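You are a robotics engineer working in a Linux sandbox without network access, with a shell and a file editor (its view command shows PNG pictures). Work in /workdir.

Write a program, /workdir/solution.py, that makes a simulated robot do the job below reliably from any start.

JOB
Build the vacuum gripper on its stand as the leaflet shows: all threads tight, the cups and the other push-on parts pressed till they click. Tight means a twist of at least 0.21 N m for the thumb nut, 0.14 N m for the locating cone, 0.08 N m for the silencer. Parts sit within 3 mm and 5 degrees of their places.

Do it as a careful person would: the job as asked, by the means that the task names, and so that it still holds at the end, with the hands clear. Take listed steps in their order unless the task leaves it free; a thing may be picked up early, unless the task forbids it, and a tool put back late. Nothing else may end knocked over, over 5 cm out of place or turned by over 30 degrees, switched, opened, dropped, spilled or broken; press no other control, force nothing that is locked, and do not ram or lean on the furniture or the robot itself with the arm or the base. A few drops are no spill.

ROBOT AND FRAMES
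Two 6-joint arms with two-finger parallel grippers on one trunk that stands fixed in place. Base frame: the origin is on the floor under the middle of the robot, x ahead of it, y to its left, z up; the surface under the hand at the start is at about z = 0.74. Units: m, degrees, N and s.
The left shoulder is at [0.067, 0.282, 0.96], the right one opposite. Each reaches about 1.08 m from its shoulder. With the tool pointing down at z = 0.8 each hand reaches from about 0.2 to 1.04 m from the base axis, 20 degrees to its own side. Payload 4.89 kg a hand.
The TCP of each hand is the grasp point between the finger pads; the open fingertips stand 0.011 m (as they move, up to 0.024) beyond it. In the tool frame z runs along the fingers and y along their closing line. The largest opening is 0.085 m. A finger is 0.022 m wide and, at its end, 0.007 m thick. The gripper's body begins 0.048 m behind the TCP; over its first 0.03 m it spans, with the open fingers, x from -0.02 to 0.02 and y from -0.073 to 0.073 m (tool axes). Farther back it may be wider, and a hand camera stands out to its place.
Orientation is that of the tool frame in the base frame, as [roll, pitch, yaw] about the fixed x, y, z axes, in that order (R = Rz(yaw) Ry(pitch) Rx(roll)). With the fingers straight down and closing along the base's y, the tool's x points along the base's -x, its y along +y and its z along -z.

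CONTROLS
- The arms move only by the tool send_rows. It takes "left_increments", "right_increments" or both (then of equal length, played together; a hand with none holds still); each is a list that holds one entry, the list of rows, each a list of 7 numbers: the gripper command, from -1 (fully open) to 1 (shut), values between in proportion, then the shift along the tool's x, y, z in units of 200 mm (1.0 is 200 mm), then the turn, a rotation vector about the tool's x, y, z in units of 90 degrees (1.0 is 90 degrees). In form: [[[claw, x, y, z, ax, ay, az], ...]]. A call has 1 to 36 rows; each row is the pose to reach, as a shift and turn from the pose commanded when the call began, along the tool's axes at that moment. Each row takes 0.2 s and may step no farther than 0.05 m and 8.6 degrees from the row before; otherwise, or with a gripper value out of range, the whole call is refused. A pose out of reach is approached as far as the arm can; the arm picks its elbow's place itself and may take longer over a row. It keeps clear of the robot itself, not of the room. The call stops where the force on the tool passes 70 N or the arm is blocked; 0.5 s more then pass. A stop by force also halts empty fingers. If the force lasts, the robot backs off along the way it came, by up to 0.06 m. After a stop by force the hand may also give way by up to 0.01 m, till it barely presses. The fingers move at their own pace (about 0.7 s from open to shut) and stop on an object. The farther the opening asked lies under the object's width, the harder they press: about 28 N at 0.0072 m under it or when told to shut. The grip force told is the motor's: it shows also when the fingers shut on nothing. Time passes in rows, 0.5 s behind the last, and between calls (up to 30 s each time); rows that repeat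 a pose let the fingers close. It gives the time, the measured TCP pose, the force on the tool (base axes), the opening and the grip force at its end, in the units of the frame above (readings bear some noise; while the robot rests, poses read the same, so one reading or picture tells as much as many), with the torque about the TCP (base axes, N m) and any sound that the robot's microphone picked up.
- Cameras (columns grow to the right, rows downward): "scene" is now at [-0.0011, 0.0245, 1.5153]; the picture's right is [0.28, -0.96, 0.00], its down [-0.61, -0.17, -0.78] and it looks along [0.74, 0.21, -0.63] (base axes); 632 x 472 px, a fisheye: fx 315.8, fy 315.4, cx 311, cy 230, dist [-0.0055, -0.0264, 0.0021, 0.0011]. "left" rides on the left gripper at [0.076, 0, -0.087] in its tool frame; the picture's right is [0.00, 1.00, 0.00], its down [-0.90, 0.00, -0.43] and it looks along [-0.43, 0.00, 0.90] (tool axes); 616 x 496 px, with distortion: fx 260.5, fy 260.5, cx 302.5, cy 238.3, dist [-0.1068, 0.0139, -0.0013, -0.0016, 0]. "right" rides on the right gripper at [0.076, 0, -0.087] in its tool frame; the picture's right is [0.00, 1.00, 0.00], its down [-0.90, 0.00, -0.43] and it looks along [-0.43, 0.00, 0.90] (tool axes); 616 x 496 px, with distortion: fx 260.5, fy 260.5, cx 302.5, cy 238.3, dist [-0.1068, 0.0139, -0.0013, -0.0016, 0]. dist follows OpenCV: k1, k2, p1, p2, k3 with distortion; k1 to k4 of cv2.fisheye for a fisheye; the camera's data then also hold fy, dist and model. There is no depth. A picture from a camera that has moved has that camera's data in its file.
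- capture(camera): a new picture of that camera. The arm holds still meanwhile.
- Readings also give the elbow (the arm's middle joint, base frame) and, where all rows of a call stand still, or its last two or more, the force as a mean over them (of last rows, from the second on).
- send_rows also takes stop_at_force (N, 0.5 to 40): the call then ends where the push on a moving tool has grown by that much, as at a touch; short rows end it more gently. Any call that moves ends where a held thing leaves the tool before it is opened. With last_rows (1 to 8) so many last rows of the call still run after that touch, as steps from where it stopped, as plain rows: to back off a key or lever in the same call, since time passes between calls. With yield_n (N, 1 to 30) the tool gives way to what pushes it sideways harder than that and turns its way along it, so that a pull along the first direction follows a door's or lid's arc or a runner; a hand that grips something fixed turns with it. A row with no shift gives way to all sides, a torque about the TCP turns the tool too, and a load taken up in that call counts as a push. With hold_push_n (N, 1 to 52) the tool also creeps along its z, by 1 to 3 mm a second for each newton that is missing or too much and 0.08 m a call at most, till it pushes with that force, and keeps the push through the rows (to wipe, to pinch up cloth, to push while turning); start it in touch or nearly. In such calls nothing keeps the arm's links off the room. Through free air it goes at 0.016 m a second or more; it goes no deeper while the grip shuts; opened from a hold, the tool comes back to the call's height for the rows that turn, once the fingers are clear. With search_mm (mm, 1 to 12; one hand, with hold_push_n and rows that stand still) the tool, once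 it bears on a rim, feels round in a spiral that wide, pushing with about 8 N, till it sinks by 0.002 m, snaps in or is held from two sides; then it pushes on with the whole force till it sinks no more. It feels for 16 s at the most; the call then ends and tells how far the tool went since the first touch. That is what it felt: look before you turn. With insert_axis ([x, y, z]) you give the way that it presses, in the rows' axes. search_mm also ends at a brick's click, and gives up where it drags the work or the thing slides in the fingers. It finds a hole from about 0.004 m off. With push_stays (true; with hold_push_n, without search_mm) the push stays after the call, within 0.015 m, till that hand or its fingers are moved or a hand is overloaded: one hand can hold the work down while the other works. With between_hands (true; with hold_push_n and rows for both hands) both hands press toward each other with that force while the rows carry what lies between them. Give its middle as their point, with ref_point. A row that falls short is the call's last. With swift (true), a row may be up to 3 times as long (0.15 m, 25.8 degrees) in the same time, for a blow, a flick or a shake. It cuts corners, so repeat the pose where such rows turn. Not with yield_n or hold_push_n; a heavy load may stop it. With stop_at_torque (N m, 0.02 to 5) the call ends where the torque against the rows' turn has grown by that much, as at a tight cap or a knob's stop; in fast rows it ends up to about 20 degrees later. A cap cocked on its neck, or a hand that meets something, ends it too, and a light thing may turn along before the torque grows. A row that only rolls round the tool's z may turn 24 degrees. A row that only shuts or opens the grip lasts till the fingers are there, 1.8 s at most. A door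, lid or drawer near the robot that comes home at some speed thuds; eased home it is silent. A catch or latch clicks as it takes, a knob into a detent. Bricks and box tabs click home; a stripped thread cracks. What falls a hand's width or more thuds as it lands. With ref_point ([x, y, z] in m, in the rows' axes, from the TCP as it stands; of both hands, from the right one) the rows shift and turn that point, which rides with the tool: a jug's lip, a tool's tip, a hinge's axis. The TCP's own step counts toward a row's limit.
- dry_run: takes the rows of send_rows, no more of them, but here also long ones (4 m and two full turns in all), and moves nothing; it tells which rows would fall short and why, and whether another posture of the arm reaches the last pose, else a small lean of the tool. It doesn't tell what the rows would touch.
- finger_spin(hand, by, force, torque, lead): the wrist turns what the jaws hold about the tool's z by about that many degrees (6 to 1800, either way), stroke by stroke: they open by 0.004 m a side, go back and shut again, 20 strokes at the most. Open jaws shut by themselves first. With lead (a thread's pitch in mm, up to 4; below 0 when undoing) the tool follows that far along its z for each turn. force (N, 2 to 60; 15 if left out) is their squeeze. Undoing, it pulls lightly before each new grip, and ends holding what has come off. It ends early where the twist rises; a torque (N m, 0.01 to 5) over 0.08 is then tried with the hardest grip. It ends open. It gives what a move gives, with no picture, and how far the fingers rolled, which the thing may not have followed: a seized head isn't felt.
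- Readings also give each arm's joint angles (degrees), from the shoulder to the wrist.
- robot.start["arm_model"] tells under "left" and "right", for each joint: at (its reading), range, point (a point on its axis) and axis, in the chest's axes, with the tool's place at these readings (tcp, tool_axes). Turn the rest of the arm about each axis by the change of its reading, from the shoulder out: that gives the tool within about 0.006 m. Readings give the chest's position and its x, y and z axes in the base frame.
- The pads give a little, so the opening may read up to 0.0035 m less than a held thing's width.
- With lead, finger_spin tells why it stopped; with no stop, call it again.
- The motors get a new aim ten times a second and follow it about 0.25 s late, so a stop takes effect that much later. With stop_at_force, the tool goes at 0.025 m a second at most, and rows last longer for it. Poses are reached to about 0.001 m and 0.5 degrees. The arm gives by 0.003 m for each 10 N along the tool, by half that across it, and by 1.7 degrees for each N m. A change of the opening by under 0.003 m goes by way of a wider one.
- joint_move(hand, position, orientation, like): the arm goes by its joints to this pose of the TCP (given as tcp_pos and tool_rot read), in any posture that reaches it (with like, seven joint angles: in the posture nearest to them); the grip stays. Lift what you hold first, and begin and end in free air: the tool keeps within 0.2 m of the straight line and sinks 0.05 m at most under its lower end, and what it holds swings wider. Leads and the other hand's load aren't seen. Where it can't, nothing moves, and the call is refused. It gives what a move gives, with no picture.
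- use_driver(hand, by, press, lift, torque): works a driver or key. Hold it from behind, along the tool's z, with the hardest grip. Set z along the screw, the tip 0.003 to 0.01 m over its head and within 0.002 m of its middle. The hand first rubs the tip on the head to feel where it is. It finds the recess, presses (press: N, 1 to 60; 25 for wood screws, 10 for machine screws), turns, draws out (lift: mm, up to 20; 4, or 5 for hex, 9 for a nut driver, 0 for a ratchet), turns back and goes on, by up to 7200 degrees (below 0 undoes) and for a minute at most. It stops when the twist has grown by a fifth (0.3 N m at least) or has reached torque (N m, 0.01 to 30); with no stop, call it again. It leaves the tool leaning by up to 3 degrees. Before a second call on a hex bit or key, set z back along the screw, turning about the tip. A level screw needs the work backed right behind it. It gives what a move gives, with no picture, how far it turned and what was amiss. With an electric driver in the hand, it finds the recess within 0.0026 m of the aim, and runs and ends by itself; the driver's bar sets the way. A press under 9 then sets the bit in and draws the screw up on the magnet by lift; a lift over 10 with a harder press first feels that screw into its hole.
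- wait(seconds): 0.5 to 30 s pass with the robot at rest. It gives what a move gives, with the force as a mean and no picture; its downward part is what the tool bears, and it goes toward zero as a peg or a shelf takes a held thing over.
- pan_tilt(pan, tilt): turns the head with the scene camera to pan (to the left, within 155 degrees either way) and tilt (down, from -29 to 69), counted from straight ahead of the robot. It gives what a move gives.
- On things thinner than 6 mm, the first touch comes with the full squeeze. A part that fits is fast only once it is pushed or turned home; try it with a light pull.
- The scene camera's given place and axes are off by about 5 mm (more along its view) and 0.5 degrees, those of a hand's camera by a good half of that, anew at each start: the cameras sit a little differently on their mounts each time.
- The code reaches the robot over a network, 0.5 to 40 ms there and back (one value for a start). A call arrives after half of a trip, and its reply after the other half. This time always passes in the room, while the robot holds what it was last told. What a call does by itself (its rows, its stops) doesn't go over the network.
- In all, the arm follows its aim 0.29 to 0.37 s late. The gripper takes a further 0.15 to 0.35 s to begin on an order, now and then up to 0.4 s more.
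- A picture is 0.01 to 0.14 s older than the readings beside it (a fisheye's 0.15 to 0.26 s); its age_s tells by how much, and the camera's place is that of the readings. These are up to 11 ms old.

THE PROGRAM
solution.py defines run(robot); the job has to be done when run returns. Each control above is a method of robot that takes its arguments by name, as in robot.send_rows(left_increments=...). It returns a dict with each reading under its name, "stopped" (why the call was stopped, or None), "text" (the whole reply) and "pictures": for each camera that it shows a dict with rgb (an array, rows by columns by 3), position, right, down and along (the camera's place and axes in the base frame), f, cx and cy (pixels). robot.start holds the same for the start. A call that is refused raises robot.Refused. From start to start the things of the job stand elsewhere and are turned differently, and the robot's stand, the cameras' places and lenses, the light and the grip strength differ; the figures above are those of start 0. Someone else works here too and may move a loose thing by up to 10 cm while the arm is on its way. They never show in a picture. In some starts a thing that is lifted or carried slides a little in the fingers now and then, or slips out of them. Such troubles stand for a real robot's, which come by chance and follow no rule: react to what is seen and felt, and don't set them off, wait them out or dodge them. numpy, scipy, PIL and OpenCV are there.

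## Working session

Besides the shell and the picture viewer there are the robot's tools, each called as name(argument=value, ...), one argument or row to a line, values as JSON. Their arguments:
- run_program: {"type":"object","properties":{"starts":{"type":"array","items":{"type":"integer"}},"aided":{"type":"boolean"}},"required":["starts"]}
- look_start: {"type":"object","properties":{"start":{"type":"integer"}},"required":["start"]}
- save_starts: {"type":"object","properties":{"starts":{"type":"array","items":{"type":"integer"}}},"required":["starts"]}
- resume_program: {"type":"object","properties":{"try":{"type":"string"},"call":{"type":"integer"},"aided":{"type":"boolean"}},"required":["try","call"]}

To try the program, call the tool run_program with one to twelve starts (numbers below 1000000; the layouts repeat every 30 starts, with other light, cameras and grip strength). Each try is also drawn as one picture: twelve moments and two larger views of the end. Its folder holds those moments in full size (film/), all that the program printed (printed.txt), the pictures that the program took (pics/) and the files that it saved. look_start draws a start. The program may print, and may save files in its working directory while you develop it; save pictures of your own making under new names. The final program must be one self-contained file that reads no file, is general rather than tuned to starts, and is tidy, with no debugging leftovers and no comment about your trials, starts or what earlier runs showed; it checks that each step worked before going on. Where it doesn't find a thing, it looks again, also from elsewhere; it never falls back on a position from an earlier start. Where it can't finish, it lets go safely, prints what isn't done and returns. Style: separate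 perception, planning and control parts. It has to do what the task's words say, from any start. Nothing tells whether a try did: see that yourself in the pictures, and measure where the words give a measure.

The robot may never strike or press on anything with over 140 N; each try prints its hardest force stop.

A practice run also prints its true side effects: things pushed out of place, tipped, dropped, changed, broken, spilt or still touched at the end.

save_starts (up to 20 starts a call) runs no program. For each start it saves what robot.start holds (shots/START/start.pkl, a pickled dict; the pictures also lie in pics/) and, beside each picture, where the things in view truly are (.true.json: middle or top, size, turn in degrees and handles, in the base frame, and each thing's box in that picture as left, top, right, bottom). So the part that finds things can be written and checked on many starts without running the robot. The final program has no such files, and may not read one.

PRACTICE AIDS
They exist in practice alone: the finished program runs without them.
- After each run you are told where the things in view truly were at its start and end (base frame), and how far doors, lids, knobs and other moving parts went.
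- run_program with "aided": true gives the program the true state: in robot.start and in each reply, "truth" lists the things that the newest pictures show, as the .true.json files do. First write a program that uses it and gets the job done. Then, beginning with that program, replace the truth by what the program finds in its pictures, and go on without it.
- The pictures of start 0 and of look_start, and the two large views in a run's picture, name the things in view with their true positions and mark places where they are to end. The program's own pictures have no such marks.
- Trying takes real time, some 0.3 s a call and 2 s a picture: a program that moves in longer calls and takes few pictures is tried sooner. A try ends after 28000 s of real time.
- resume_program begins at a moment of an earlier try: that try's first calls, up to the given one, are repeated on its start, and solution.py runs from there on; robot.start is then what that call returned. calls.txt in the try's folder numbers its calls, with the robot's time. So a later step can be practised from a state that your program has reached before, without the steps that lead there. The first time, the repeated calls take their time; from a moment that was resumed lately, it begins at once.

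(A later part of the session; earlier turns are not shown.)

```bash
cd /workdir && cat p/b_kit.py
```

```text
# ======================================================================================
# The kit: what the things look like, and where the leaflet puts them
# ======================================================================================

class Box:
    """A block with its edges along the axes of its thing."""

    def __init__(self, paint, xs, ys, zs):
        self.paint = paint
        self.low, self.high = np.sort([xs, ys, zs]).T * MM
        self.faces = np.prod(self.high - self.low) / (self.high - self.low)
        self.area = 2 * self.faces.sum()

    def skin(self, count, chance):
        """Random points on the surface, with their normals."""
        points = chance.uniform(self.low, self.high, (count, 3))
        normals = np.eye(3)[chance.choice(3, count, p=self.faces / self.faces.sum())] * chance.choice([-1, 1], (count, 1))
        return np.where(normals > 0, self.high, np.where(normals < 0, self.low, points)), normals

    def depth(self, eye, rays, grow=0.0):
        """After how many lengths of each ray it enters the solid; infinite for a miss."""
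        enter, leave = 0.0, np.inf
        for axis in range(3):
            along = np.where(rays[..., axis] == 0, 1e-9, rays[..., axis])
            a, b = (self.low[axis] - grow - eye[..., axis]) / along, (self.high[axis] + grow - eye[..., axis]) / along
            enter, leave = np.maximum(enter, np.minimum(a, b)), np.minimum(leave, np.maximum(a, b))
        return np.where(enter < leave, enter, np.inf)

    def edges(self, eye):
        """Rows of point, tangent and weight along the edges that face the eye."""
        rows = [np.zeros((0, 7))]
        for axis, first, second in itertools.product(range(3), (0, 1), (0, 1)):
            sides = ((axis + 1) % 3, first), ((axis + 2) % 3, second)
            facing = sum(eye[k] > self.high[k] if upper else eye[k] < self.low[k] for k, upper in sides)
            if facing:
                count = max(1, int((self.high - self.low)[axis] / 0.003))
                share = np.zeros((count, 3))
                share[:, axis] = (np.arange(count) + 0.5) / count
                for k, upper in sides:
                    share[:, k] = upper
                rows.append(np.c_[self.low + share * (self.high - self.low), np.tile(np.eye(3)[axis], (count, 1)),
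                                  np.full(count, 1.0 if facing == 1 else 0.3)])
        return np.vstack(rows)


class Turned:
    """A solid of revolution about an upright axis, from its radii at rising heights."""

    def __init__(self, paint, profile, x=0.0, y=0.0):
        self.paint = paint
        self.axis = np.array([x, y, 0.0]) * MM
        self.profile = np.array([(0, profile[0][1]), *profile, (0, profile[-1][1])], float) * MM
        radius = self.profile[:, 0].max()
        self.low = self.axis + (-radius, -radius, self.profile[0, 1])
        self.high = self.axis + (radius, radius, self.profile[-1, 1])
        self.steps = np.diff(self.profile, axis=0)
        self.area = np.pi * (self.profile[1:, 0] + self.profile[:-1, 0]) @ np.hypot(*self.steps.T)

    def _points(self, radius, height, angle):
        return self.axis + np.c_[radius * np.cos(angle), radius * np.sin(angle), height + 0 * angle]

    def skin(self, count, chance):
        share = np.linspace(0, 1, 40, endpoint=False)[:, None, None]
        line = (self.profile[:-1] + share * self.steps).transpose(1, 0, 2).reshape(-1, 2)
        swept = np.cumsum(line[:, 0] * np.repeat(np.hypot(*self.steps.T), 40))
        picks = np.searchsorted(swept, (np.arange(count) + chance.random()) / max(count, 1) * swept[-1])
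        (radius, height), band = line[picks].T, picks // 40
        angle = 2.39996 * np.arange(count)
        outward, rise = (self.steps[band] / np.hypot(*self.steps[band].T)[:, None]).T
        return self._points(radius, height, angle), np.c_[rise * np.cos(angle), rise * np.sin(angle), -outward]

    def depth(self, eye, rays, grow=0.0):
        x, y, z = np.moveaxis(eye - self.axis, -1, 0)
        dx, dy, dz = np.moveaxis(rays, -1, 0)
        dz = np.where(dz == 0, 1e-9, dz)
        nearest = np.inf
        for (radius, foot), (outward, rise) in zip(self.profile, self.steps):
            if rise > 0:
                a, b = (foot - grow - z) / dz, (foot + rise + grow - z) / dz
                enter, leave = np.maximum(np.minimum(a, b), 0), np.maximum(a, b)
                slope = outward / (rise + 2 * max(grow, 0))
                wide, widening = radius + grow + slope * (z - foot + max(grow, 0)), slope * dz
                square, linear = dx * dx + dy * dy - widening ** 2, x * dx + y * dy - wide * widening
                constant = x * x + y * y - wide ** 2
                with np.errstate(all="ignore"):
                    side = constant / (np.sqrt(linear ** 2 - square * constant) - linear)
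                hit = np.where((square * enter + 2 * linear) * enter + constant < 0, enter, side)
                nearest = np.minimum(nearest, np.where((hit >= enter) & (hit < leave), hit, np.inf))
        return nearest

    def edges(self, eye):
        x, y, z = eye - self.axis
        away, toward = math.hypot(x, y) + 1e-9, math.atan2(y, x)
        rows = [np.zeros((0, 7))]
        for index, (radius, height) in enumerate(self.profile[1:-1], 1):
            angle = np.linspace(0, 2 * np.pi, max(12, int(radius * 4000)), endpoint=False)
            below, above = (rise * (away * np.cos(angle - toward) - radius) > outward * (z - height)
                            for outward, rise in self.steps[index - 1:index + 1])
            angle = angle[below != above]
            rows.append(np.c_[self._points(radius, height, angle), -np.sin(angle), np.cos(angle), 0 * angle, 1 + 0 * angle])
            outward, rise = self.steps[index]
            cosine = (radius + outward * (z - height) / rise) / away if rise > 0 else 1
            share = np.arange(0.0007, rise, 0.0015) / max(rise, 1e-9)
            for side in (-1, 1) if abs(cosine) < 1 else ():
                angle = toward + side * math.acos(cosine) + 0 * share
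                rows.append(np.c_[self._points(radius + share * outward, height + share * rise, angle),
                                  outward * np.cos(angle), outward * np.sin(angle), rise + 0 * angle, 1 + 0 * angle])
        return np.vstack(rows)


def stud(paint, x, y, radius, foot, top):
    return Turned(paint, [(radius, foot), (radius, top - 0.7), (radius - 0.7, top)], x, y)


def hole(x, y, radius, level):
    return Turned("dark", [(radius, level), (radius, level + 0.05)], x, y)


def bore(radius):
    """The mouth of the hole in a part's foot."""
    return hole(0, 0, radius, -0.05)


class Kind:
    """A shape that stands on z = 0. The pads take it across its y, `width` apart, with the fingertips
    `grip` over its foot; it may `slide` so far down between them and still be held.
    `keys` are the solids that tell its two ends apart; `tilts` are those at which it can rest."""

    def __init__(self, name, solids, keys=(), width=0.0, grip=0.0, tilts=(0, 90, 180)):
        self.name, self.solids, self.keys = name, [*solids, *keys], list(keys)
        self.width, self.grip, self.tilts = width * MM, grip * MM, tilts
        self.slide = float(np.clip(solids[0].high[2] - self.grip, 0.015, 0.026))
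        self.round = isinstance(solids[0], Turned)
        self.low = np.min([solid.low for solid in self.solids], axis=0)
        self.high = np.max([solid.high for solid in self.solids], axis=0)
        self.middle = (self.low + self.high) / 2
        self.radius = float(np.linalg.norm(self.high - self.middle))
        self.end_for_end = frame(2 * self.middle, (0, 180, 0))
        self.hull = self.skin(600)[0]
        self.samples = self.skin(round(50 + 1800 * self.radius))

    def skin(self, count):
        """Points on the outside, their normals and their paints."""
        chance, area = np.random.default_rng(0), sum(solid.area for solid in self.solids)
        pieces = []
        for solid in self.solids:
            points, normals = solid.skin(round(count * solid.area / area), chance)
            free = self.depth(points + 0.00002 * normals, normals) > 0
            pieces.append((points[free], normals[free], np.full(free.sum(), list(PAINTS).index(solid.paint))))
        return [np.concatenate(column) for column in zip(*pieces)]

    def depth(self, eye, rays, grow=0.0):
        return functools.reduce(np.minimum, (solid.depth(eye, rays, grow) for solid in self.solids))

    def resting(self, tilt=0.0):
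        """Its pose when it is tilted about its x and lies on z = 0."""
        pose = frame(turn=(tilt, 0, 0)) @ frame(-self.middle * (1, 1, tilt != 0))
        return raised(pose, -apply(pose, self.hull)[:, 2].min())


@dataclass(eq=False)
class Thing:
    kind: Kind
    pose: np.ndarray

    @property
    def middle(self):
        return apply(self.pose, self.kind.middle)

    @property
    def tilt(self):
        return math.degrees(math.acos(np.clip(self.pose[2, 2], -1, 1)))

    @property
    def hull(self):
        return apply(self.pose, self.kind.hull)

    @property
    def footprint(self):
        """Its shadow, just above the bench."""
        return self.hull * (1, 1, 0) + (TABLE + 0.002) * UP

    @property
    def standing(self):
        return self.tilt < 3 and self.pose[2, 3] < TABLE + 0.002

    def depth(self, eye, rays, grow=0.0):
        return self.kind.depth(apply(inverse(self.pose), eye), rays @ self.pose[:3, :3], grow)


#PAINTS#

STAND = Kind("stand", [
    Box("dark", (-60, 60), (-66, 66), (32.5, 43.5)), Box("teal", (-68.8, 68.8), (-66.7, 66.7), (0, 4.6)),
    Turned("dark", [(35, 4.6), (35, 32.5)]),
], keys=[Turned("steel", [(radius, 43.5), (radius, 57), (radius - 1.4, 57), (radius - 1.4, 59.3)], x, y) for radius, x, y in ((5, -30, -35), (3.5, 30, 35))])
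LEAFLET = Kind("leaflet", [Box("paper", (-216, 216), (0, 2), (0, 303))], tilts=(-28,))
PROP = Kind("leaflet's prop", [Box("paper", (-216, 216), (2, 170), (0, 200))])
BEAM = Kind("beam", [
    Box("orange", (-45, 45), (-65, 65), (0, 5.6)), Box("bar", (-160.4, 160.4), (-17.5, 17.5), (5.6, 25.3)),
    *[stud("steel", 88 * side, 0, 3.9, 25.3, 51.1) for side in (-1, 1)],
    *[stud("steel", 144 * side, 0, 3.7, 25.3, 34.9) for side in (-1, 1)],
    *[Box("dark", (x + 14 * side, x + 18.9 * side), (-17.5, 17.5), (25.3, 33.6)) for x in (-88, 88) for side in (-1, 1)],
], keys=[
    hole(-30, -35, 5.5, 5.6), hole(30, 35, 4, 5.6), stud("brass", -18, 50, 4.9, 5.6, 16.6), stud("steel", 18, -50, 3.9, 5.6, 16.6),
    stud("steel", -25, 0, 2.9, 25.3, 35.3), stud("steel", 25, 0, 4.8, 25.3, 35.3),
], width=36, grip=10, tilts=(0,))
CROSS_ARM = Kind("cross arm", [
    Box("blue", (-107.8, 107.8), (-12.9, 12.9), (0, 13.3)), hole(0, 0, 4.7, 13.3),
    *[Turned("steel", [(5.4, 18), (5.4, 42.7)], 92 * side) for side in (-1, 1)],
    *[stud("brass", 92 * side, 0, 3.1, 42.7, 51.6) for side in (-1, 1)],
    *[Turned("brass", [(9, 13.3), (9, 18)], 92 * side) for side in (-1, 1)],
], width=26, grip=4, tilts=(0, 90, 180))
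EJECTOR = Kind("ejector", [Box("red", (-39.6, 39.6), (-14.6, 14.6), (0, 26.7))],
               keys=[stud("brass", -25, 0, 2.9, 26.7, 36.7), stud("steel", 25, 0, 4.7, 26.7, 36.7)], width=30, grip=7, tilts=(0, 90, -90, 180))
NUT = Kind("thumb nut", [Turned("brass", [(9.1, 0), (9.1, 6), (13.4, 6), (13.4, 19)]), hole(0, 0, 4.2, 19), bore(4.2)], width=27.5, grip=4)
SILENCER = Kind("silencer", [Turned("grey", [(10.3, 0), (10.3, 30.7), (8, 39.3)]), bore(3.6)], width=20.7, grip=10)
FILTER = Kind("filter", [Turned("green", [(12.8, 0), (12.8, 28.7), (9, 33)]), bore(5.5)], width=26, grip=7)
PLUG = Kind("plug", [Turned("brass", [(10.2, 0), (10.2, 29.2), (6.5, 32.2), (6.5, 36.9), (7.6, 38.9), (7.6, 41.9), (5.6, 44.9)]), bore(5.5)],
            width=20.7, grip=12)
SENSOR = Kind("sensor", [Turned("yellow", [(8.9, 0), (8.9, 53), (6.9, 55)]), hole(0, 0, 6, 55), bore(4.5)], width=17.7, grip=20)
CONE = Kind("cone", [Turned("white", [(11.9, 0), (11.9, 49.7), (3.9, 69.6)]), bore(4.5)], width=24, grip=24, tilts=(0, 90))
SPRING = Kind("spring", [Turned("coil", [(8, 0), (8, 23)])], width=17.2, grip=5, tilts=(0, 90))
CUP = Kind("cup", [Turned("dark", [(11.1, 0), (11.1, 5.6), (17.3, 15.2), (10.8, 24.6), (19.5, 28.5), (19.5, 29.5)])],
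           width=35.5, grip=7)


FULL_OPENING = 0.085


def gripper(gap):
    """The hand's outline at this opening, in the tool's frame."""
    half, tip = gap / MM / 2, fingertip(gap) / MM
    pieces = [(11, (half, half + 7), (tip - 38, tip)), (11, (half, half + 13), (tip - 38, tip - 6)),
              (14, (half, half + 32), (tip - 52, tip - 38)), (20, (min(half, 20), half + 14), (-95, tip - 50))]
    widths, fronts = np.linspace(half + 32, max(half + 32, 63 + half / 4), 4), np.linspace(tip - 50, -63, 4)
    pieces += [(15, (half, width), (-95, front)) for width, front in zip(widths[1:], fronts)]
    fingers = [Box("dark", (-x, x), np.multiply(ys, side), zs) for x, ys, zs in pieces for side in (-1, 1)]
    return fingers + [Box("dark", (-20, 20), (-38, 38), (-97, -48)), Box("dark", (-38, 38), (-38, 38), (-160, -97)),
                      Box("dark", (-56, -30), (-17, 17), (-122, -82))]


CAMERA_HOUSING = [Box("dark", (62, 92), (-25, 25), (-110, -82)), Box("dark", (38, 62), (-20, 20), (-112, -90))]


@dataclass(eq=False)
class Step:
    """One part of the leaflet: it goes to `seat` on the part of the step `host`, over a pin that rises
    `entry` above the seat. The joint is "rest", "loose", "click" or "thread"."""
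    name: str
    kind: Kind
    host: "Step"
    seat: np.ndarray
    joint: str
    entry: float
    torque: float = 0.0
    lead: float = 0.0

    @property
    def delicate(self):
        """Whether the part goes on a push-on part, which a hard grip could lever off."""
        return self.host is not None and self.host.joint == "click"


def leaflet_steps():
    def step(name, kind, host, place, joint, entry, turn=0, **thread):
        steps.append(Step(name, kind, host, frame(np.array(place) * MM, (0, 0, turn)), joint, entry * MM, **thread))
        return steps[-1]

    steps, ends = [], {"right": 1, "left": -1}
    beam = step("beam", BEAM, None, (0, 0, 45), "rest", 15)
    arms = {end: step(f"{end} cross arm", CROSS_ARM, beam, (88 * sign, 0, 26), "loose", 26, 90) for end, sign in ends.items()}
    for end, sign in ends.items():
        step(f"{end} thumb nut", NUT, beam, (88 * sign, 0, 40), "thread", 12, torque=0.21, lead=1.25)
    ejector = step("ejector", EJECTOR, beam, (0, 0, 26), "click", 10)
    step("silencer", SILENCER, ejector, (-25, 0, 27.5), "thread", 10, torque=0.08, lead=1.0)
    step("filter", FILTER, ejector, (25, 0, 27.5), "click", 10)
    step("plug", PLUG, beam, (-18, 50, 6), "click", 11)
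    step("sensor", SENSOR, beam, (18, -50, 6), "click", 10)
    for end, sign in ends.items():
        step(f"{end} cone", CONE, beam, (144 * sign, 0, 26), "thread", 10, torque=0.14, lead=1.25)
    for kind, height, joint, entry in ((SPRING, 20, "loose", 32), (CUP, 44, "click", 8.5)):
        for (end, arm), number in itertools.product(arms.items(), (1, 2)):
            step(f"{kind.name} {number} on the {end} cross arm", kind, arm, (92 * (-1) ** number, 0, height), joint, entry)
    return steps


STEPS = leaflet_steps()


class Scene:
    """What is known to be where."""

    def __init__(self):
        self.bench = self.stand = None
        self.fixtures, self.loose, self.built = [], [], {}

    @property
    def things(self):
        return [*self.fixtures, *([self.stand] if self.stand else []), *self.built.values(), *self.loose]

    def without(self, *things):
        return [thing for thing in self.things if thing not in things]

    def host(self, step):
        return self.built[step.host] if step.host else self.stand

    def seat(self, step):
        """Where a step's part belongs, also while its host is not yet in place."""
        if step.host and step.host not in self.built:
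            return self.seat(step.host) @ step.seat
        return self.host(step).pose @ step.seat

    def carried_by(self, step):
        """A step's part and all that is built on it."""
        return [self.built[step], *(thing for other in self.built if other.host is step for thing in self.carried_by(other))]

    def to_come(self, before=None):
        """The parts that are still to be built, up to the last of a kind, at their seats."""
        last = max(index for index, step in enumerate(STEPS) if before in (None, step.kind))
        return [Thing(step.kind, self.seat(step)) for step in STEPS[:last + (before is None)] if step not in self.built]

    def lacking(self):
        """The kinds of the parts whose whereabouts are not known."""
        kinds = [step.kind for step in STEPS if step not in self.built]
        for part in self.loose:
            kinds.remove(part.kind)
        return kinds

    def free_seats(self, kind):
        return [step for step in STEPS if step.kind is kind and step not in self.built and step.host in (None, *self.built)]

    def add(self, part):
        """Enters a part: as built if it sits on a free seat's pin."""
        for step in self.free_seats(part.kind):
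            off = inverse(self.seat(step)) @ part.pose
            square = part.kind.round or (abs(off[0, 0]) if part.kind is CROSS_ARM else off[0, 0]) > 0.99
            if square and part.tilt < 7 and math.hypot(*off[:2, 3]) < 0.0025 and -0.005 < off[2, 3] < step.entry - 0.002:
                self.built[step] = part
                return
        self.loose.append(part)

    def forget(self, thing):
        """Counts a part as missing, unless others are built on it."""
        hosts = [step.host for step in self.built]
        self.loose = [part for part in self.loose if part is not thing]
        self.built = {step: part for step, part in self.built.items() if part is not thing or step in hosts}

    def inland(self, points):
        """How far points lie inside the bench's edge."""
        return (self.bench.kind.high - abs(apply(inverse(self.bench.pose), points)))[..., :2].min(-1)


class Relief:
    """For each spot of the bench, the heights of the things' tops and of their undersides."""

    CELL, CORNER, SHAPE = 0.002, np.array([0.3, -0.95]), (560, 950)

    def __init__(self, things):
        self.things, self._widened = list(things), {}
        self.heights = np.maximum(2 - self._depths(2.0, -UP), np.float32(TABLE))

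    def _depths(self, level, way):
        depths = np.full(self.SHAPE, np.inf, np.float32)
        for thing in self.things:
            cells = np.unravel_index(self.cells(thing.hull), self.SHAPE)
            window = tuple(slice(max(index.min() - 8, 0), min(index.max() + 9, size)) for index, size in zip(cells, self.SHAPE))
            x, y = np.mgrid[window] * self.CELL + self.CORNER[:, None, None]
            depths[window] = np.minimum(depths[window], thing.depth(np.dstack([x, y, np.full(x.shape, level)]), way))
        return depths

    def undersides(self):
        return self._depths(0.0, UP)

    def _room(self):
        return cv2.distanceTransform((self.heights <= TABLE + MM).astype(np.uint8), cv2.DIST_L2, 5) * self.CELL

    def cells(self, points):
        row, column = (np.clip((points[..., k] - self.CORNER[k]) / self.CELL + 0.5, 0, self.SHAPE[k] - 1).astype(np.int32) for k in (0, 1))
        return row * self.SHAPE[1] + column

    def _spread(self, layer, margin):
        """The greatest value of the tops, or the least of the undersides, within the margin of each cell."""
        if (layer, margin) not in self._widened:
            disc = cv2.getStructuringElement(cv2.MORPH_ELLIPSE, (2 * round(max(margin, 0) / self.CELL) + 1,) * 2)
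            self._widened[layer, margin] = cv2.dilate(self.heights, disc) if layer == "tops" else cv2.erode(self.undersides, disc)
        return self._widened[layer, margin]

    def tops(self, cells, margin):
        return self._spread("tops", margin).take(cells)

    def overlap(self, points, margin):
        """By how much each set of points has to rise to clear all that lies within the margin beside it."""
        return (self.tops(self.cells(points), margin) - points[..., 2]).max(-1)

    def meets(self, points, margin):
        """Which points lie in the bench or within the margin of a thing; with a margin below zero, so deep inside it."""
        cells, heights = self.cells(points), points[..., 2]
        beneath = heights < self._spread("undersides", margin).take(cells) - margin
        return (heights < self.tops(cells, margin) + min(margin, MM)) & (~beneath | (heights < TABLE + MM))

    def room(self, points):
        """The level distance from each point to the nearest thing."""
        return self._room.take(self.cells(points))
```

```bash
cd /workdir && cat p/f_job.py; cat src/devhook.py; cat t10.py; cat src/exp_drop.py
```

```text
# ======================================================================================
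# The job
# ======================================================================================

class Stuck(Exception):
    """There is no way on."""


class Job:
    """Works through the leaflet, and takes stock anew whenever it is unsure where things are."""

    MOVES, MISHAPS, DEAD_ENDS = 150, 30, 3
    TWIST_MARGIN = 1.2
    RING = np.array([(math.cos(angle), math.sin(angle), 0) for angle in np.radians((0, 180, 60, 240, 120, 300))])
    PROBES = np.zeros((1, 3)), np.vstack([np.zeros(3), 0.0012 * RING]), 0.0022 * RING

    def __init__(self, robot):
        self.hands = {side: Hand(robot, side) for side in SIDES}
        self.scene = Scene()
        self.planner = Planner({side: hand.arm for side, hand in self.hands.items()}, self.scene)
        self.navigators = {hand: Navigator(hand.arm, self.scene) for hand in self.hands.values()}
        self.done, self.unsure = [], True
        self.mishaps = self.dead_ends = 0
        self.handled = self.way_back = None

    @property
    def to_do(self):
        return [step for step in STEPS if step not in self.done]

    def work(self):
        for _ in range(self.MOVES):
            try:
                if self.unsure:
                    self.let_go()
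                    self.survey()
                if not self.to_do:
                    return
                self.advance(self.to_do[0])
            except Mishap as mishap:
                self.note(mishap)
        raise Stuck("it took too many moves")

    def note(self, mishap):
        """Stops trusting what a mishap may have changed."""
        print(f"Taking stock again, because {mishap}.")
        self.scene.forget(self.handled)
        self.handled, self.unsure, self.mishaps = None, True, self.mishaps + 1
        for hand in self.hands.values():
            self.done = [step for step in self.done
                         if step.joint != "click" or all(distance(self.scene.seat(step), place) > 0.04 for place in hand.pops)]
            hand.pops.clear()
        if self.mishaps > self.MISHAPS:
            raise Stuck("too many things went wrong")

    def advance(self, step):
        """Makes one move toward getting a step done."""
        move = self.planner.move_for(step)
        self.dead_ends = 0 if move else self.dead_ends + 1
        if move is None:
            raise (Stuck if self.dead_ends >= self.DEAD_ENDS else Mishap)(f"no way was found to fit the {step.name}")
        hand, self.handled = self.hands[move.side], move.part
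        if isinstance(move, Sweep):
            self.sweep(hand, move)
        elif self.take(hand, move):
            if move.step:
                self.build(hand, move)
            else:
                self.set_down(hand, move)
        self.handled = None

    # Looking round

    def survey(self):
        """Finds all things, from new viewpoints as long as one is missing."""
        for attempt in range(3):
            views = [view for hand, navigator in self.navigators.items() for view in self.tour(hand, navigator.over_bench(attempt))]
            if self.scene.stand is None:
                if not find_fixtures(views, self.scene):
                    continue
                views += self.circle_stand()
                orient_stand(views, self.scene)
                find_parts(views, self.scene, [hand.camera for hand in self.hands.values()])
            elif attempt == 0:
                views += self.circle_stand()
                check_parts(views, self.scene)
                self.done = [step for step in self.done if step in self.scene.built]
            for kind in self.scene.lacking():
                any(kind not in self.scene.lacking() or self.examine(suspect) is kind for suspect in suspects(views, self.scene, kind))
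            if not self.scene.lacking():
                break
        if self.scene.stand is None:
            raise Stuck("the stand was not found")
        self.unsure = self.planner.site_clear = False

    def tour(self, hand, poses):
        views = []
        for pose in poses:
            self.travel(hand, pose, FULL_OPENING)
            views.append(hand.look())
        return views

    def circle_stand(self):
        return [view for hand, navigator in reversed(self.navigators.items()) for view in self.tour(hand, navigator.round_stand())]

    def look_closely(self, thing):
        hand = max(self.hands.values(), key=lambda hand: hand.arm.slack(tool_pose(thing.middle, 0)))
        return self.tour(hand, self.navigators[hand].round_about(thing))

    def examine(self, suspect):
        """Looks closely at what may be a missing part, and tells of which kind it is."""
        self.scene.loose.append(suspect)
        try:
            views = self.look_closely(suspect)
        finally:
            self.scene.forget(suspect)
        part = identify(views, self.scene)
        if part:
            self.scene.add(part)
        return part and part.kind

    def look(self, hand):
        """Takes a picture, and notes if a loose part in it has been moved."""
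        view = hand.look()
        self.unsure |= any(part is not hand.part and view.shows_bench_for(part) for part in self.scene.loose)
        return view

    # Getting about

    def travel(self, hand, goal, gap=None):
        """Brings a hand to a pose, with the other one out of the way."""
        for other, navigator in self.navigators.items():
            if other is not hand and distance(other.aim, navigator.parking) > 0.02:
                self.fly(other, navigator.parking)
        self.fly(hand, goal, gap)

    def fly(self, hand, goal, gap=None):
        route = self.navigators[hand].route(hand.aim, goal, gap or hand.gap, hand.part, hand.hold)
        hand.claw = claw_for(gap) if gap else hand.claw
        hand.follow(route)

    @staticmethod
    def clearance(tool, gap, part):
        """How far the tool has to rise for its fingertips to be over a part."""
        return part.hull[:, 2].max() + 0.008 - apply(tool, hand_points(gap))[:, 2].min()

    @staticmethod
    def rise(hand, by):
        hand.follow(list(hand.arm.drawn_in(line(hand.aim, raised(hand.aim, by), 0.02))))

    def let_go(self):
        """Puts back what a hand still carries, and lifts the hands clear."""
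        for hand in self.hands.values():
            if hand.part and self.way_back is not None:
                goal, self.way_back = self.way_back, None
                self.lower(hand, goal)
            if hand.grip and hand.pinch > 2:
                hand.open_to(hand.grip.opening)
            if hand.aim[2, 3] < TABLE + 0.19:
                self.rise(hand, TABLE + 0.2 - hand.aim[2, 3])

    def finish(self):
        """Leaves the hands empty and clear."""
        for _ in range(3):
            try:
                self.let_go()
                for hand, navigator in self.navigators.items():
                    self.fly(hand, navigator.parking)
                return
            except Mishap as mishap:
                print(f"While clearing the hands, {mishap}.")

    # Moving the parts

    def take(self, hand, move):
        """Grips a part. Tells False if things have changed, so that the move has to be planned anew."""
        part, grip, believed = move.part, move.grip, move.part.pose
        tool, loose = move.start @ grip.tool, part in self.scene.loose
        lift = self.clearance(tool, grip.opening, part) + max(TABLE + LOOSE_TOP - part.hull[:, 2].max() - 0.008, 0)
        self.travel(hand, hand.arm.drawn_in(raised(tool, lift)), grip.opening)
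        views = [self.look(hand)]
        if loose and not track_loose(views, self.scene, part):
            raise Mishap(f"the {part.kind.name} is not where it was")
        shift = part.middle - apply(believed, part.kind.middle)
        start = shifted(move.start, shift) if part.kind.round and part.standing else part.pose @ inverse(believed) @ move.start
        if self.unsure or np.linalg.norm(apply(start, part.kind.hull) - apply(move.start, part.kind.hull), axis=1).max() > 0.004:
            self.planner.site_clear = False
            return False
        self.way_back = None if not loose else start if part.standing else move.goal
        part.pose, tool = start, start @ grip.tool
        hand.settle(hand.arm.drawn_in(shifted(tool, way_up(tool) * self.clearance(tool, grip.opening, part)), 0.001), [(0, 0, 0)], 0.0012)
        if hand.feel(tool, 0.005, 4) and hand.tool[2, 3] > tool[2, 3] + 0.003:
            self.planner.failed.append((hand.side, tool))
            raise Mishap(f"the fingers met something on their way to the {part.kind.name}")
        hand.heard.clear()
        gently = move.step and (move.step.delicate or move.step.joint == "thread" and not loose)
        hand.close_on(part, grip, LIGHT_GRIP if gently else HARDEST_GRIP)
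        return True

    def watch_load(self, hand, view, sideways=False):
        """Finds how far the carried part has slid in the fingers."""
        part, slack = hand.part, (0.4, 0.2, 1, 0.3, 1.5, 0.3)
        track_shift([view], self.scene.without(part), part, np.arange(-part.kind.slide, 0.0021, 0.001)[:, None] * UP, slack, hand.tool)
        if sideways:
            track_shift([view], self.scene.without(part), part, np.arange(-0.006, 0.0061, 0.002)[:, None] * hand.tool[:3, 0], slack, hand.tool)
        hand.hold = inverse(view.tool) @ part.pose

    def release(self, hand, pose):
        """Opens the fingers and lifts them off the part, which is left at this pose."""
        part = hand.part or self.handled
        hand.open_to(hand.grip.opening)
        part.pose = pose
        self.rise(hand, self.clearance(hand.aim, hand.grip.opening, part))

    def lower(self, hand, goal):
        """Puts the carried part on the bench."""
        part = hand.part
        self.travel(hand, hand.arm.drawn_in(raised(goal, part.kind.slide + 0.005) @ inverse(hand.hold)))
        self.watch_load(hand, self.look(hand))
        tool = goal @ inverse(hand.hold)
        if hand.feel(raised(tool, 0.008), 0.005, 4) and hand.tool[2, 3] > tool[2, 3] + 0.015:
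            raise Mishap(f"the spot for the {part.kind.name} is taken")
        hand.feel(raised(tool, -min(0.003, self.planner.headroom(tool, hand.gap, part) - 0.001)), 0.0015)
        self.release(hand, shifted(goal, (part.pose - goal)[:3, 3] * (1, 1, 0)))

    def set_down(self, hand, move):
        """Moves a part to a spot on the bench. One that had fallen is then examined anew, with all that it lay on."""
        self.lower(hand, move.goal)
        if not Thing(move.part.kind, move.start).standing:
            self.scene.forget(move.part)
            self.unsure = True
        elif not track_loose([self.look(hand)], self.scene, move.part):
            raise Mishap(f"the {move.part.kind.name} did not stay where it was put")

    def sweep(self, hand, move):
        """Pushes a part out of a place where it can't be gripped. It is then looked for anew."""
        self.planner.failed.append((hand.side, move.start))
        self.planner.sweeps += 1
        self.travel(hand, move.entry, SHUT)
        if not hand.feel(move.start, 0.005, 4):
            hand.feel(move.goal, 0.004, 6)
            hand.follow([move.start])
        hand.follow([move.entry])
        self.scene.forget(move.part)
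        self.unsure = True

    # Joining the parts

    def build(self, hand, move):
        step, part = move.step, move.part
        fresh = step not in self.scene.built
        if fresh:
            self.mate(hand, move)
        if step.joint == "thread":
            self.screw(hand, step)
        elif step.joint == "click":
            self.click(hand, step, fresh)
        else:
            self.push_home(hand, step)
        seat = self.scene.seat(step)
        self.release(hand, seat @ frame(turn=(0, 0, heading((inverse(seat) @ part.pose)[:, 0]))))
        self.inspect(hand, step)
        self.done.append(step)

    def mate(self, hand, move):
        """Brings the carried part over its pin and slips it on, feeling round for the pin if need be."""
        step, part = move.step, move.part
        turn = inverse(self.scene.seat(step)) @ move.goal
        turn[:3, 3] = 0
        marks = [(0, 0, 0)] if part.kind.round else [(-0.04, 0, 0), (0.04, 0, 0)]
        for attempt, probes in enumerate(self.PROBES):
            over = hand.arm.drawn_in(raised(self.scene.seat(step) @ turn, step.entry + part.kind.slide + 0.005) @ inverse(hand.hold), 0.001)
            if attempt:
                hand.follow([over])
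            else:
                self.travel(hand, over)
            view = self.look(hand)
            track_assembly([view], self.scene, step)
            self.watch_load(hand, view, attempt > 0)
            seated, rim = self.scene.seat(step) @ turn @ inverse(hand.hold), step.entry
            depth = min(0.002, self.planner.headroom(seated, hand.gap, part) - 0.001)
            if hand.feel(raised(seated, rim + 0.003), 0.004) and self.height(hand, step) > rim + 0.004:
                continue
            for probe in probes:
                hand.settle(raised(shifted(seated, probe), rim + 0.002), apply(hand.hold, marks))
                if self.slip_on(hand, step, raised(shifted(seated, probe), -depth)):
                    return
                rim = max(step.entry, self.height(hand, step))
                hand.follow([raised(hand.aim, 0.003)])
        raise Mishap(f"the {step.name} did not go on its pin")

    def slip_on(self, hand, step, tool):
        """Lowers the carried part toward a pose, and tells whether its pin has taken it."""
        pace = 0.0006 if step.delicate else 0.0015
        hand.heard.clear()
        try:
            hand.feel(tool, pace)
            if not self.is_on_pin(hand, step):
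                hand.feel(tool, pace) if step.delicate else hand.press(4)
        finally:
            if hand.part and self.is_on_pin(hand, step):
                self.scene.loose.remove(hand.part)
                self.scene.built[step], self.way_back = hand.part, None
        return step in self.scene.built

    def is_on_pin(self, hand, step):
        return self.height(hand, step) < step.entry - 0.0025

    def height(self, hand, step):
        """How far the carried part is above its seat."""
        return (hand.tool @ hand.hold - self.scene.seat(step))[2, 3]

    def push_home(self, hand, step):
        """Takes a part that only rests as far down its pin as the fingers can follow."""
        for _ in range(4):
            depth = min(self.height(hand, step), self.planner.headroom(hand.tool, hand.gap, hand.part) - 0.001)
            if depth > 0.002:
                hand.feel(raised(hand.aim, -depth), 0.0015, 5)
        if step.joint == "rest":
            hand.press(10)

    @staticmethod
    def click(hand, step, fresh):
        """Presses ever harder till a part clicks. One that was on its pin before may have clicked already."""
        for force in (5, 9, 14, 20) if fresh or not step.delicate else (5, 9):
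            if "snap" not in hand.heard:
                hand.press(force)
        if fresh and "snap" not in hand.heard:
            raise Mishap(f"the {step.name} did not click")

    def screw(self, hand, step):
        """Runs a part down its thread stroke by stroke, and tightens it with no harder a grip than it needs."""
        hand.axis = self.scene.seat(step)[:3, 3]
        for stroke in range(math.ceil(step.entry / MM / step.lead) + 4):
            if self.run_down(hand, pushing=stroke == 0 and not step.delicate):
                break
            self.regrip(hand, step, LIGHT_GRIP)
        else:
            raise Mishap(f"the {step.name} did not come down its thread")
        twist = self.tighten(hand, step, 7)
        for force in (FIRM_GRIP, HARDEST_GRIP, HARDEST_GRIP):
            if twist < self.TWIST_MARGIN * step.torque:
                self.regrip(hand, step, force)
                twist = max(twist, self.tighten(hand, step, 16))
        if twist < step.torque:
            raise Mishap(f"the {step.name} did not get tight")

    @staticmethod
    def run_down(hand, pushing):
        """Makes one stroke of the wrist, and tells whether it met a lasting twist."""
        while (room := hand.arm.roll(hand.aim) + 135) > 10:
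            if hand.turn(min(room, 80), pushing) > 0.07 and np.mean([hand.turn(3) for _ in range(4)]) > 0.07:
                return True
        return False

    def tighten(self, hand, step, nudges):
        """Turns on in small steps till a part is tight, and gives the twist that it has had beyond all noise."""
        twists, assured = [], 0.0
        while len(twists) < nudges and assured < self.TWIST_MARGIN * step.torque:
            twists.append(hand.turn(3))
            assured = max(assured, *(np.mean(twists[-count:]) - 0.05 / math.sqrt(count) for count in range(1, len(twists) + 1)))
        return assured

    def regrip(self, hand, step, force):
        """Takes a new grip on a threaded part, right on its axis and with the wrist wound back."""
        hand.open_to(hand.grip.opening)
        height = max((self.scene.seat(step) @ hand.grip.tool)[2, 3], hand.tool[2, 3])
        tool = tool_pose((*hand.axis[:2], height), hand.arm.azimuth(hand.aim) + 160)
        hand.spin_to(tool)
        hand.settle(tool, [(0, 0, 0)], 0.0005 if step.delicate else 0.001)
        hand.squeeze(hand.grip.width, force)

    def inspect(self, hand, step):
        """Makes sure by eye that a part sits on its seat."""
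        part, views = self.scene.built[step], [self.look(hand)]
        if not is_seated(views, self.scene, step):
            views += self.look_closely(part)
            if not is_seated(views, self.scene, step):
                raise Mishap(f"the {step.name} is not seen on its seat")
        if not part.kind.round:
            refine(views, [Body([part], (0.5, 0.5, 0, 0, 0, 2), part.pose)], self.scene.things, (6, 4, 2))


def run(robot):
    job = Job(robot)
    try:
        job.work()
    except Stuck as reason:
        print(f"Stopping, because {reason}.")
    job.finish()
    print("Not done: " + ", ".join(step.name for step in job.to_do) + "." if job.to_do else "The gripper is built.")

# ---------------- development hooks (not part of the final program) ----------------
import os, pickle, time, traceback
np.set_printoptions(suppress=True, linewidth=220)
DEV = dict(calls=0, time=0.0, truth=None, looks=[], tag='', job=None, start=int(re.search(r'start(\d+)', os.getcwd()).group(1)) if 'start' in os.getcwd() else -1)
KN = {v: k for k, v in list(globals().items()) if isinstance(v, Kind)}
NAMES = {'gripper beam':BEAM,'cross arm':CROSS_ARM,'vacuum ejector':EJECTOR,'thumb nut':NUT,'silencer':SILENCER,'vacuum filter':FILTER,'air coupling':PLUG,'part sensor':SENSOR,'locating cone':CONE,'coil spring':SPRING,'bellows cup':CUP}
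LOG = None
def log(*a):
    global LOG
    LOG = LOG or open('log.txt', 'w', buffering=1)
    print('%4d %6.1f' % (DEV['calls'], DEV['time']), *a, file=LOG)
_print = print
def print(*a, **k):
    if 'file' not in k:
        log('>>', *a)
        if str(a[0]).startswith('  '): return
    _print(*a, **k)
def state():
    job = DEV['job']; sc = job.scene; T = lambda t: t and (KN[t.kind], t.pose.copy())
    return dict(calls=DEV['calls'], bench=sc.bench and (sc.bench.kind.high, sc.bench.pose), stand=T(sc.stand), fixtures=[T(t) for t in sc.fixtures], loose=[T(t) for t in sc.loose],
                built={STEPS.index(s): T(t) for s, t in sc.built.items()}, done=[STEPS.index(s) for s in job.done], mounts={s: h.camera.mount.copy() for s, h in job.hands.items()},
                held={s: (T(h.part), h.hold) for s, h in job.hands.items() if h.part}, claws={s: h.claw for s, h in job.hands.items()})
class Spy:
    def __init__(self, robot):
        self._r, self.start, self.Refused = robot, robot.start, robot.Refused
    def __getattr__(self, name):
        def call(**k):
            DEV['calls'] += 1
            try: r = getattr(self._r, name)(**k)
            except self.Refused as e:
                log('REFUSED', name, e); raise
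            DEV['time'] = r.get('time_s', DEV['time'])
            if name == 'capture':
                DEV['truth'] = r.get('truth'); DEV['rgb'] = r['pictures'][k['camera']]['rgb']
            else:
                side = k.get('hand') or next((x[:-11] for x in k if x.endswith('_increments')), None)
                if side:
                    extra = [l for l in r['text'].split('\n') if not l.startswith(('left_', 'right_', 'chest', 'head', 'time_s', 'stops so far', 'left joints allow', 'right joints allow'))]
                    extra = [l.replace("; the commanded pose now lies on the row's line, as far along as the tool got", '').replace('the force on the tool changed by as much as was asked', 'F') for l in extra]
                    h = DEV['job'].hands[side]; d = ''
                    if h.part and DEV.get('step') and DEV['step'].kind is h.part.kind:
                        t = frame(r[side + '_tcp_pos']); t[:3, :3] = Rotation.from_euler('xyz', r[side + '_tool_rot'], degrees=True).as_matrix()
                        d = 'd%s' % np.round((t @ h.hold - DEV['job'].scene.seat(DEV['step']))[:3, 3] / MM, 1)
                    log('    .', side[0], len(k[side + '_increments'][0]) if name == 'send_rows' else name, {x: y for x, y in k.items() if not x.endswith('_increments') and x not in ('hand', 'insert_axis')} or '',
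                        np.round(np.array(r[side + '_tcp_pos']) / MM, 1), d, 'f', r[side + '_ft_force'], 'm', r[side + '_moment'] if DEV.get('moments') else r[side + '_moment'][2], 'g', round(r[side + '_finger_gap'] / MM, 1), 'N', r[side + '_gripper_force'], *extra)
            return r
        return call
def wrap_method(cls, name, before=None, after=None):
    f = getattr(cls, name)
    def g(self, *a, **k):
        if before: before(self, *a, **k)
        r = f(self, *a, **k)
        if after: after(self, r, *a, **k)
        return r
    setattr(cls, name, g)
def truth_near(part):
    T = [t for t in DEV['truth'] or [] if NAMES.get(t['name']) is part.kind]
    if not T: return ''
    t = min(T, key=lambda t: np.linalg.norm(t['centre'] - part.middle))
    return 'truth-belief %s foot %.0f yaw %s/%.1f tilt %s' % (np.round((t['centre'] - part.middle)[:2] / MM, 1), (t['foot_top_z'][0] - part.hull[:, 2].min()) / MM, t['yaw'], heading(part.pose[:, 0]), t['tilt'])
def after_look(hand, view):
    with open('looks.pkl', 'ab') as f:
        pickle.dump(dict(call=DEV['calls'], tag=DEV['tag'], side=hand.side, tool=hand.tool, gap=hand.gap, truth=DEV['truth'], state=state(), step=DEV.get('step') and STEPS.index(DEV['step']), png=cv2.imencode('.png', DEV['rgb'])[1]), f)
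wrap_method(Hand, 'look', after=after_look)
def tagger(name):
    def before(self, *a, **k): DEV['tag'] = name; log(' ', name)
    return before
for _n in ('survey', 'mate', 'screw', 'push_home', 'inspect', 'lower', 'let_go', 'finish', 'examine'): wrap_method(Job, _n, tagger(_n))
def before_advance(job, step):
    DEV['step'] = step; log('STEP', step.name, 'cpu %.0f' % time.process_time())
    with open('states.pkl', 'ab') as f: pickle.dump(state(), f)
wrap_method(Job, 'advance', before_advance)
def before_take(job, hand, move):
    DEV['tag'] = 'take'; DEV['was'] = move.part.pose
    log('  take', move.part.kind.name, np.round(move.start[:3, 3] / MM), 'tilt %.0f' % move.part.tilt, (move.grip.side, move.grip.tilt, move.grip.turn, move.grip.pitch), 'cost %.1f' % move.cost, 'to', move.step.name if move.step else (np.round(move.goal[:3, 3] / MM), round(Thing(move.part.kind, move.goal).tilt)))
wrap_method(Job, 'take', before_take)
wrap_method(Hand, 'close_on', lambda h, part, *a: log('  close', 'moved', np.round((part.pose - DEV['was'])[:3, 3] / MM, 1), truth_near(part)))
def before_watch(job, hand, view, *a): DEV['was'] = hand.part.pose
def after_watch(job, r, hand, view, *a):
    d = inverse(hand.tool) @ hand.part.pose @ inverse(DEV['was']) @ hand.tool
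    log('  load moved', np.round((hand.part.pose - DEV['was'])[:3, 3] / MM, 1), np.round(turn_of(d), 1), truth_near(hand.part), '| host', truth_near(job.scene.host(DEV['step'])) if DEV['tag'] == 'mate' else '')
wrap_method(Job, 'watch_load', before_watch, after_watch)
wrap_method(Job, 'inspect', after=lambda job, r, hand, step: log('  built', step.name, truth_near(job.scene.built[step])))
wrap_method(Job, 'survey', after=lambda job, r: log('  surveyed; lacking', [k.name for k in job.scene.lacking()], 'stand', np.round(job.scene.stand.pose[:2, 3] / MM, 1), round(heading(job.scene.stand.pose[:, 0]), 1), [(p.kind.name, round(p.tilt)) for p in job.scene.loose if not p.standing]))
_init = Job.__init__
def init(self, robot): _init(self, robot); DEV['job'] = self
Job.__init__ = init
_run = run
def run(robot):
    pickle.dump({k: v for k, v in robot.start.items() if k != 'truth'}, open('start.pkl', 'wb'))
    try: _run(Spy(robot))
    except Exception: log(traceback.format_exc()); _print(traceback.format_exc()[-700:])
    import resource; log('END cpu %.0f mem %d' % (time.process_time(), resource.getrusage(resource.RUSAGE_SELF).ru_maxrss / 1024))

_on_pin = on_pin
def on_pin(views, others, step, seat):
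    seen = _on_pin(views, others, step, seat); off = inverse(seat) @ seen.pose
    log('  on_pin', step.name, len(views), 'match %.2f' % match(views, seen, [seen, *others]), np.round(off[:3, 3] / MM, 1), np.round(turn_of(off), 1))
    return seen
_identify = identify
def identify(views, scene):
    part = _identify(views, scene)
    log('  identified', part and part.kind.name, part and (np.round(part.middle / MM), 'tilt %.0f' % part.tilt, part.standing, 'fit %.2f' % fit(views, part, scene.things), truth_near(part)), 'cpu %.0f' % time.process_time())
    return part
wrap_method(Job, 'examine', lambda job, s: log('  suspect', s.kind.name, np.round(s.middle / MM), 'tilt %.0f' % s.tilt, 'cpu %.0f' % time.process_time()))
def cap(job, mishap):
    DEV.setdefault('why', []).append(str(mishap))
    if DEV['why'][-4:].count(str(mishap)) >= 4 and 'left the f' not in str(mishap) or DEV['time'] > DEV.get('limit', 3400): print(mishap); raise Stuck('DEV cap')
wrap_method(Job, 'note', cap)
wrap_method(Job, 'tighten', lambda *a: log('  tighten'))
from dev import *
print(len(hand_points(.03)))
for r in sys.argv[1].split(','):
    T=Try(r if '_' in r else f'029_start{r}'); sc=scene_from(stream(T.run+'/states.pkl')[-1]); pl=Planner(T.arms,sc)
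    odd=[p for p in sc.loose if not p.standing] or sorted([p for p in sc.loose if p.kind is SPRING],key=lambda p:distance(p.pose,sc.stand.pose))[:2]
    for p in odd:
        t0=time.process_time(); n=len(pl.picks(p)); picks,en=pl.nook_picks(p); t1=time.process_time(); m=pl.fetch(p)
        print(r,p.kind.name,np.round((p.middle-sc.stand.pose[:3,3])/MM),'tilt %.0f'%p.tilt,'std',n,'pinches',len(picks),'%.1fs %.1fs'%(t1-t0,time.process_time()-t1),
          m and (m.side,'w%.0f'%(m.grip.width/MM),'cost %.1f'%m.cost,'pick %.1f'%picks.get(m.grip,(min(c for c,_ in picks.values()),))[0],'z',(m.start@m.grip.tool)[:3,2],'y',(m.start@m.grip.tool)[:3,1],'back %.0f'%(np.linalg.norm(m.entry-m.start@m.grip.tool)/MM),'to',round(Thing(p.kind,m.goal).tilt)))

# ---------------- dev only: lets go of carried parts on purpose, to exercise the recoveries ----------------
DEV['limit'] = 4800
_rng = np.random.default_rng(DEV['start'] + 1000)
_fly = Job.fly
def fly(job, hand, goal, gap=None):
    step = DEV.get('step'); early = step is not None and STEPS.index(step) < 5
    p = (0.42 if DEV['tag'] == 'mate' else 0.08) * (0 if early and DEV['start'] % 2 else 1)
    if hand.part is None or _rng.random() > p: return _fly(job, hand, goal, gap)
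    route = job.navigators[hand].route(hand.aim, goal, hand.gap, hand.part, hand.hold)
    poses = [pose for a, b in zip([hand.aim, *route], route) for pose in line(a, b, 0.046, 8.2)]
    k = min(int((len(poses) + 1) * _rng.random() ** 0.4), len(poses)); part = hand.part
    first = max(k - 8, 0)
    if first: hand.follow(poses[:first])
    rest = (poses[first:] + [poses[-1]] * 16)[:k - first + 3]
    rows = [[hand.claw if i < k - first - 2 else claw_for(hand.grip.width + 0.003), *(s[:3, 3] / 0.2).tolist(), *(turn_of(s) / 90).tolist()] for i, s in enumerate(inverse(hand.aim) @ np.array(rest))]
    hand.part = None; hand.claw = rows[-1][0]
    hand._call(hand.robot.send_rows, rest[-1], **{f'{hand.side}_increments': [rows]})
    log('  INJECT', part.kind.name, k, len(poses), 'at', np.round(((rest[-3] @ hand.hold)[:3, 3] - job.scene.stand.pose[:3, 3]) / MM))
    raise Mishap(f'the {part.kind.name} has left the fingers (on purpose)')
Job.fly = fly
def log_sweep(job, hand, m): DEV['tag'] = 'sweep'; log('  SWEEP', m.part.kind.name, np.round(m.part.middle / MM), hand.side, np.round((m.goal - m.start)[:3, 3] / MM), 'lean %.0f' % np.degrees(np.arccos(-m.start[2, 2])))
wrap_method(Job, 'sweep', log_sweep)
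def after_survey(job, r):
    for kind in dict.fromkeys(job.scene.lacking()): log('  LACKING', kind.name, [(t['centre'], t['tilt']) for t in DEV['truth'] or [] if NAMES.get(t['name']) is kind])
wrap_method(Job, 'survey', after=after_survey)
```

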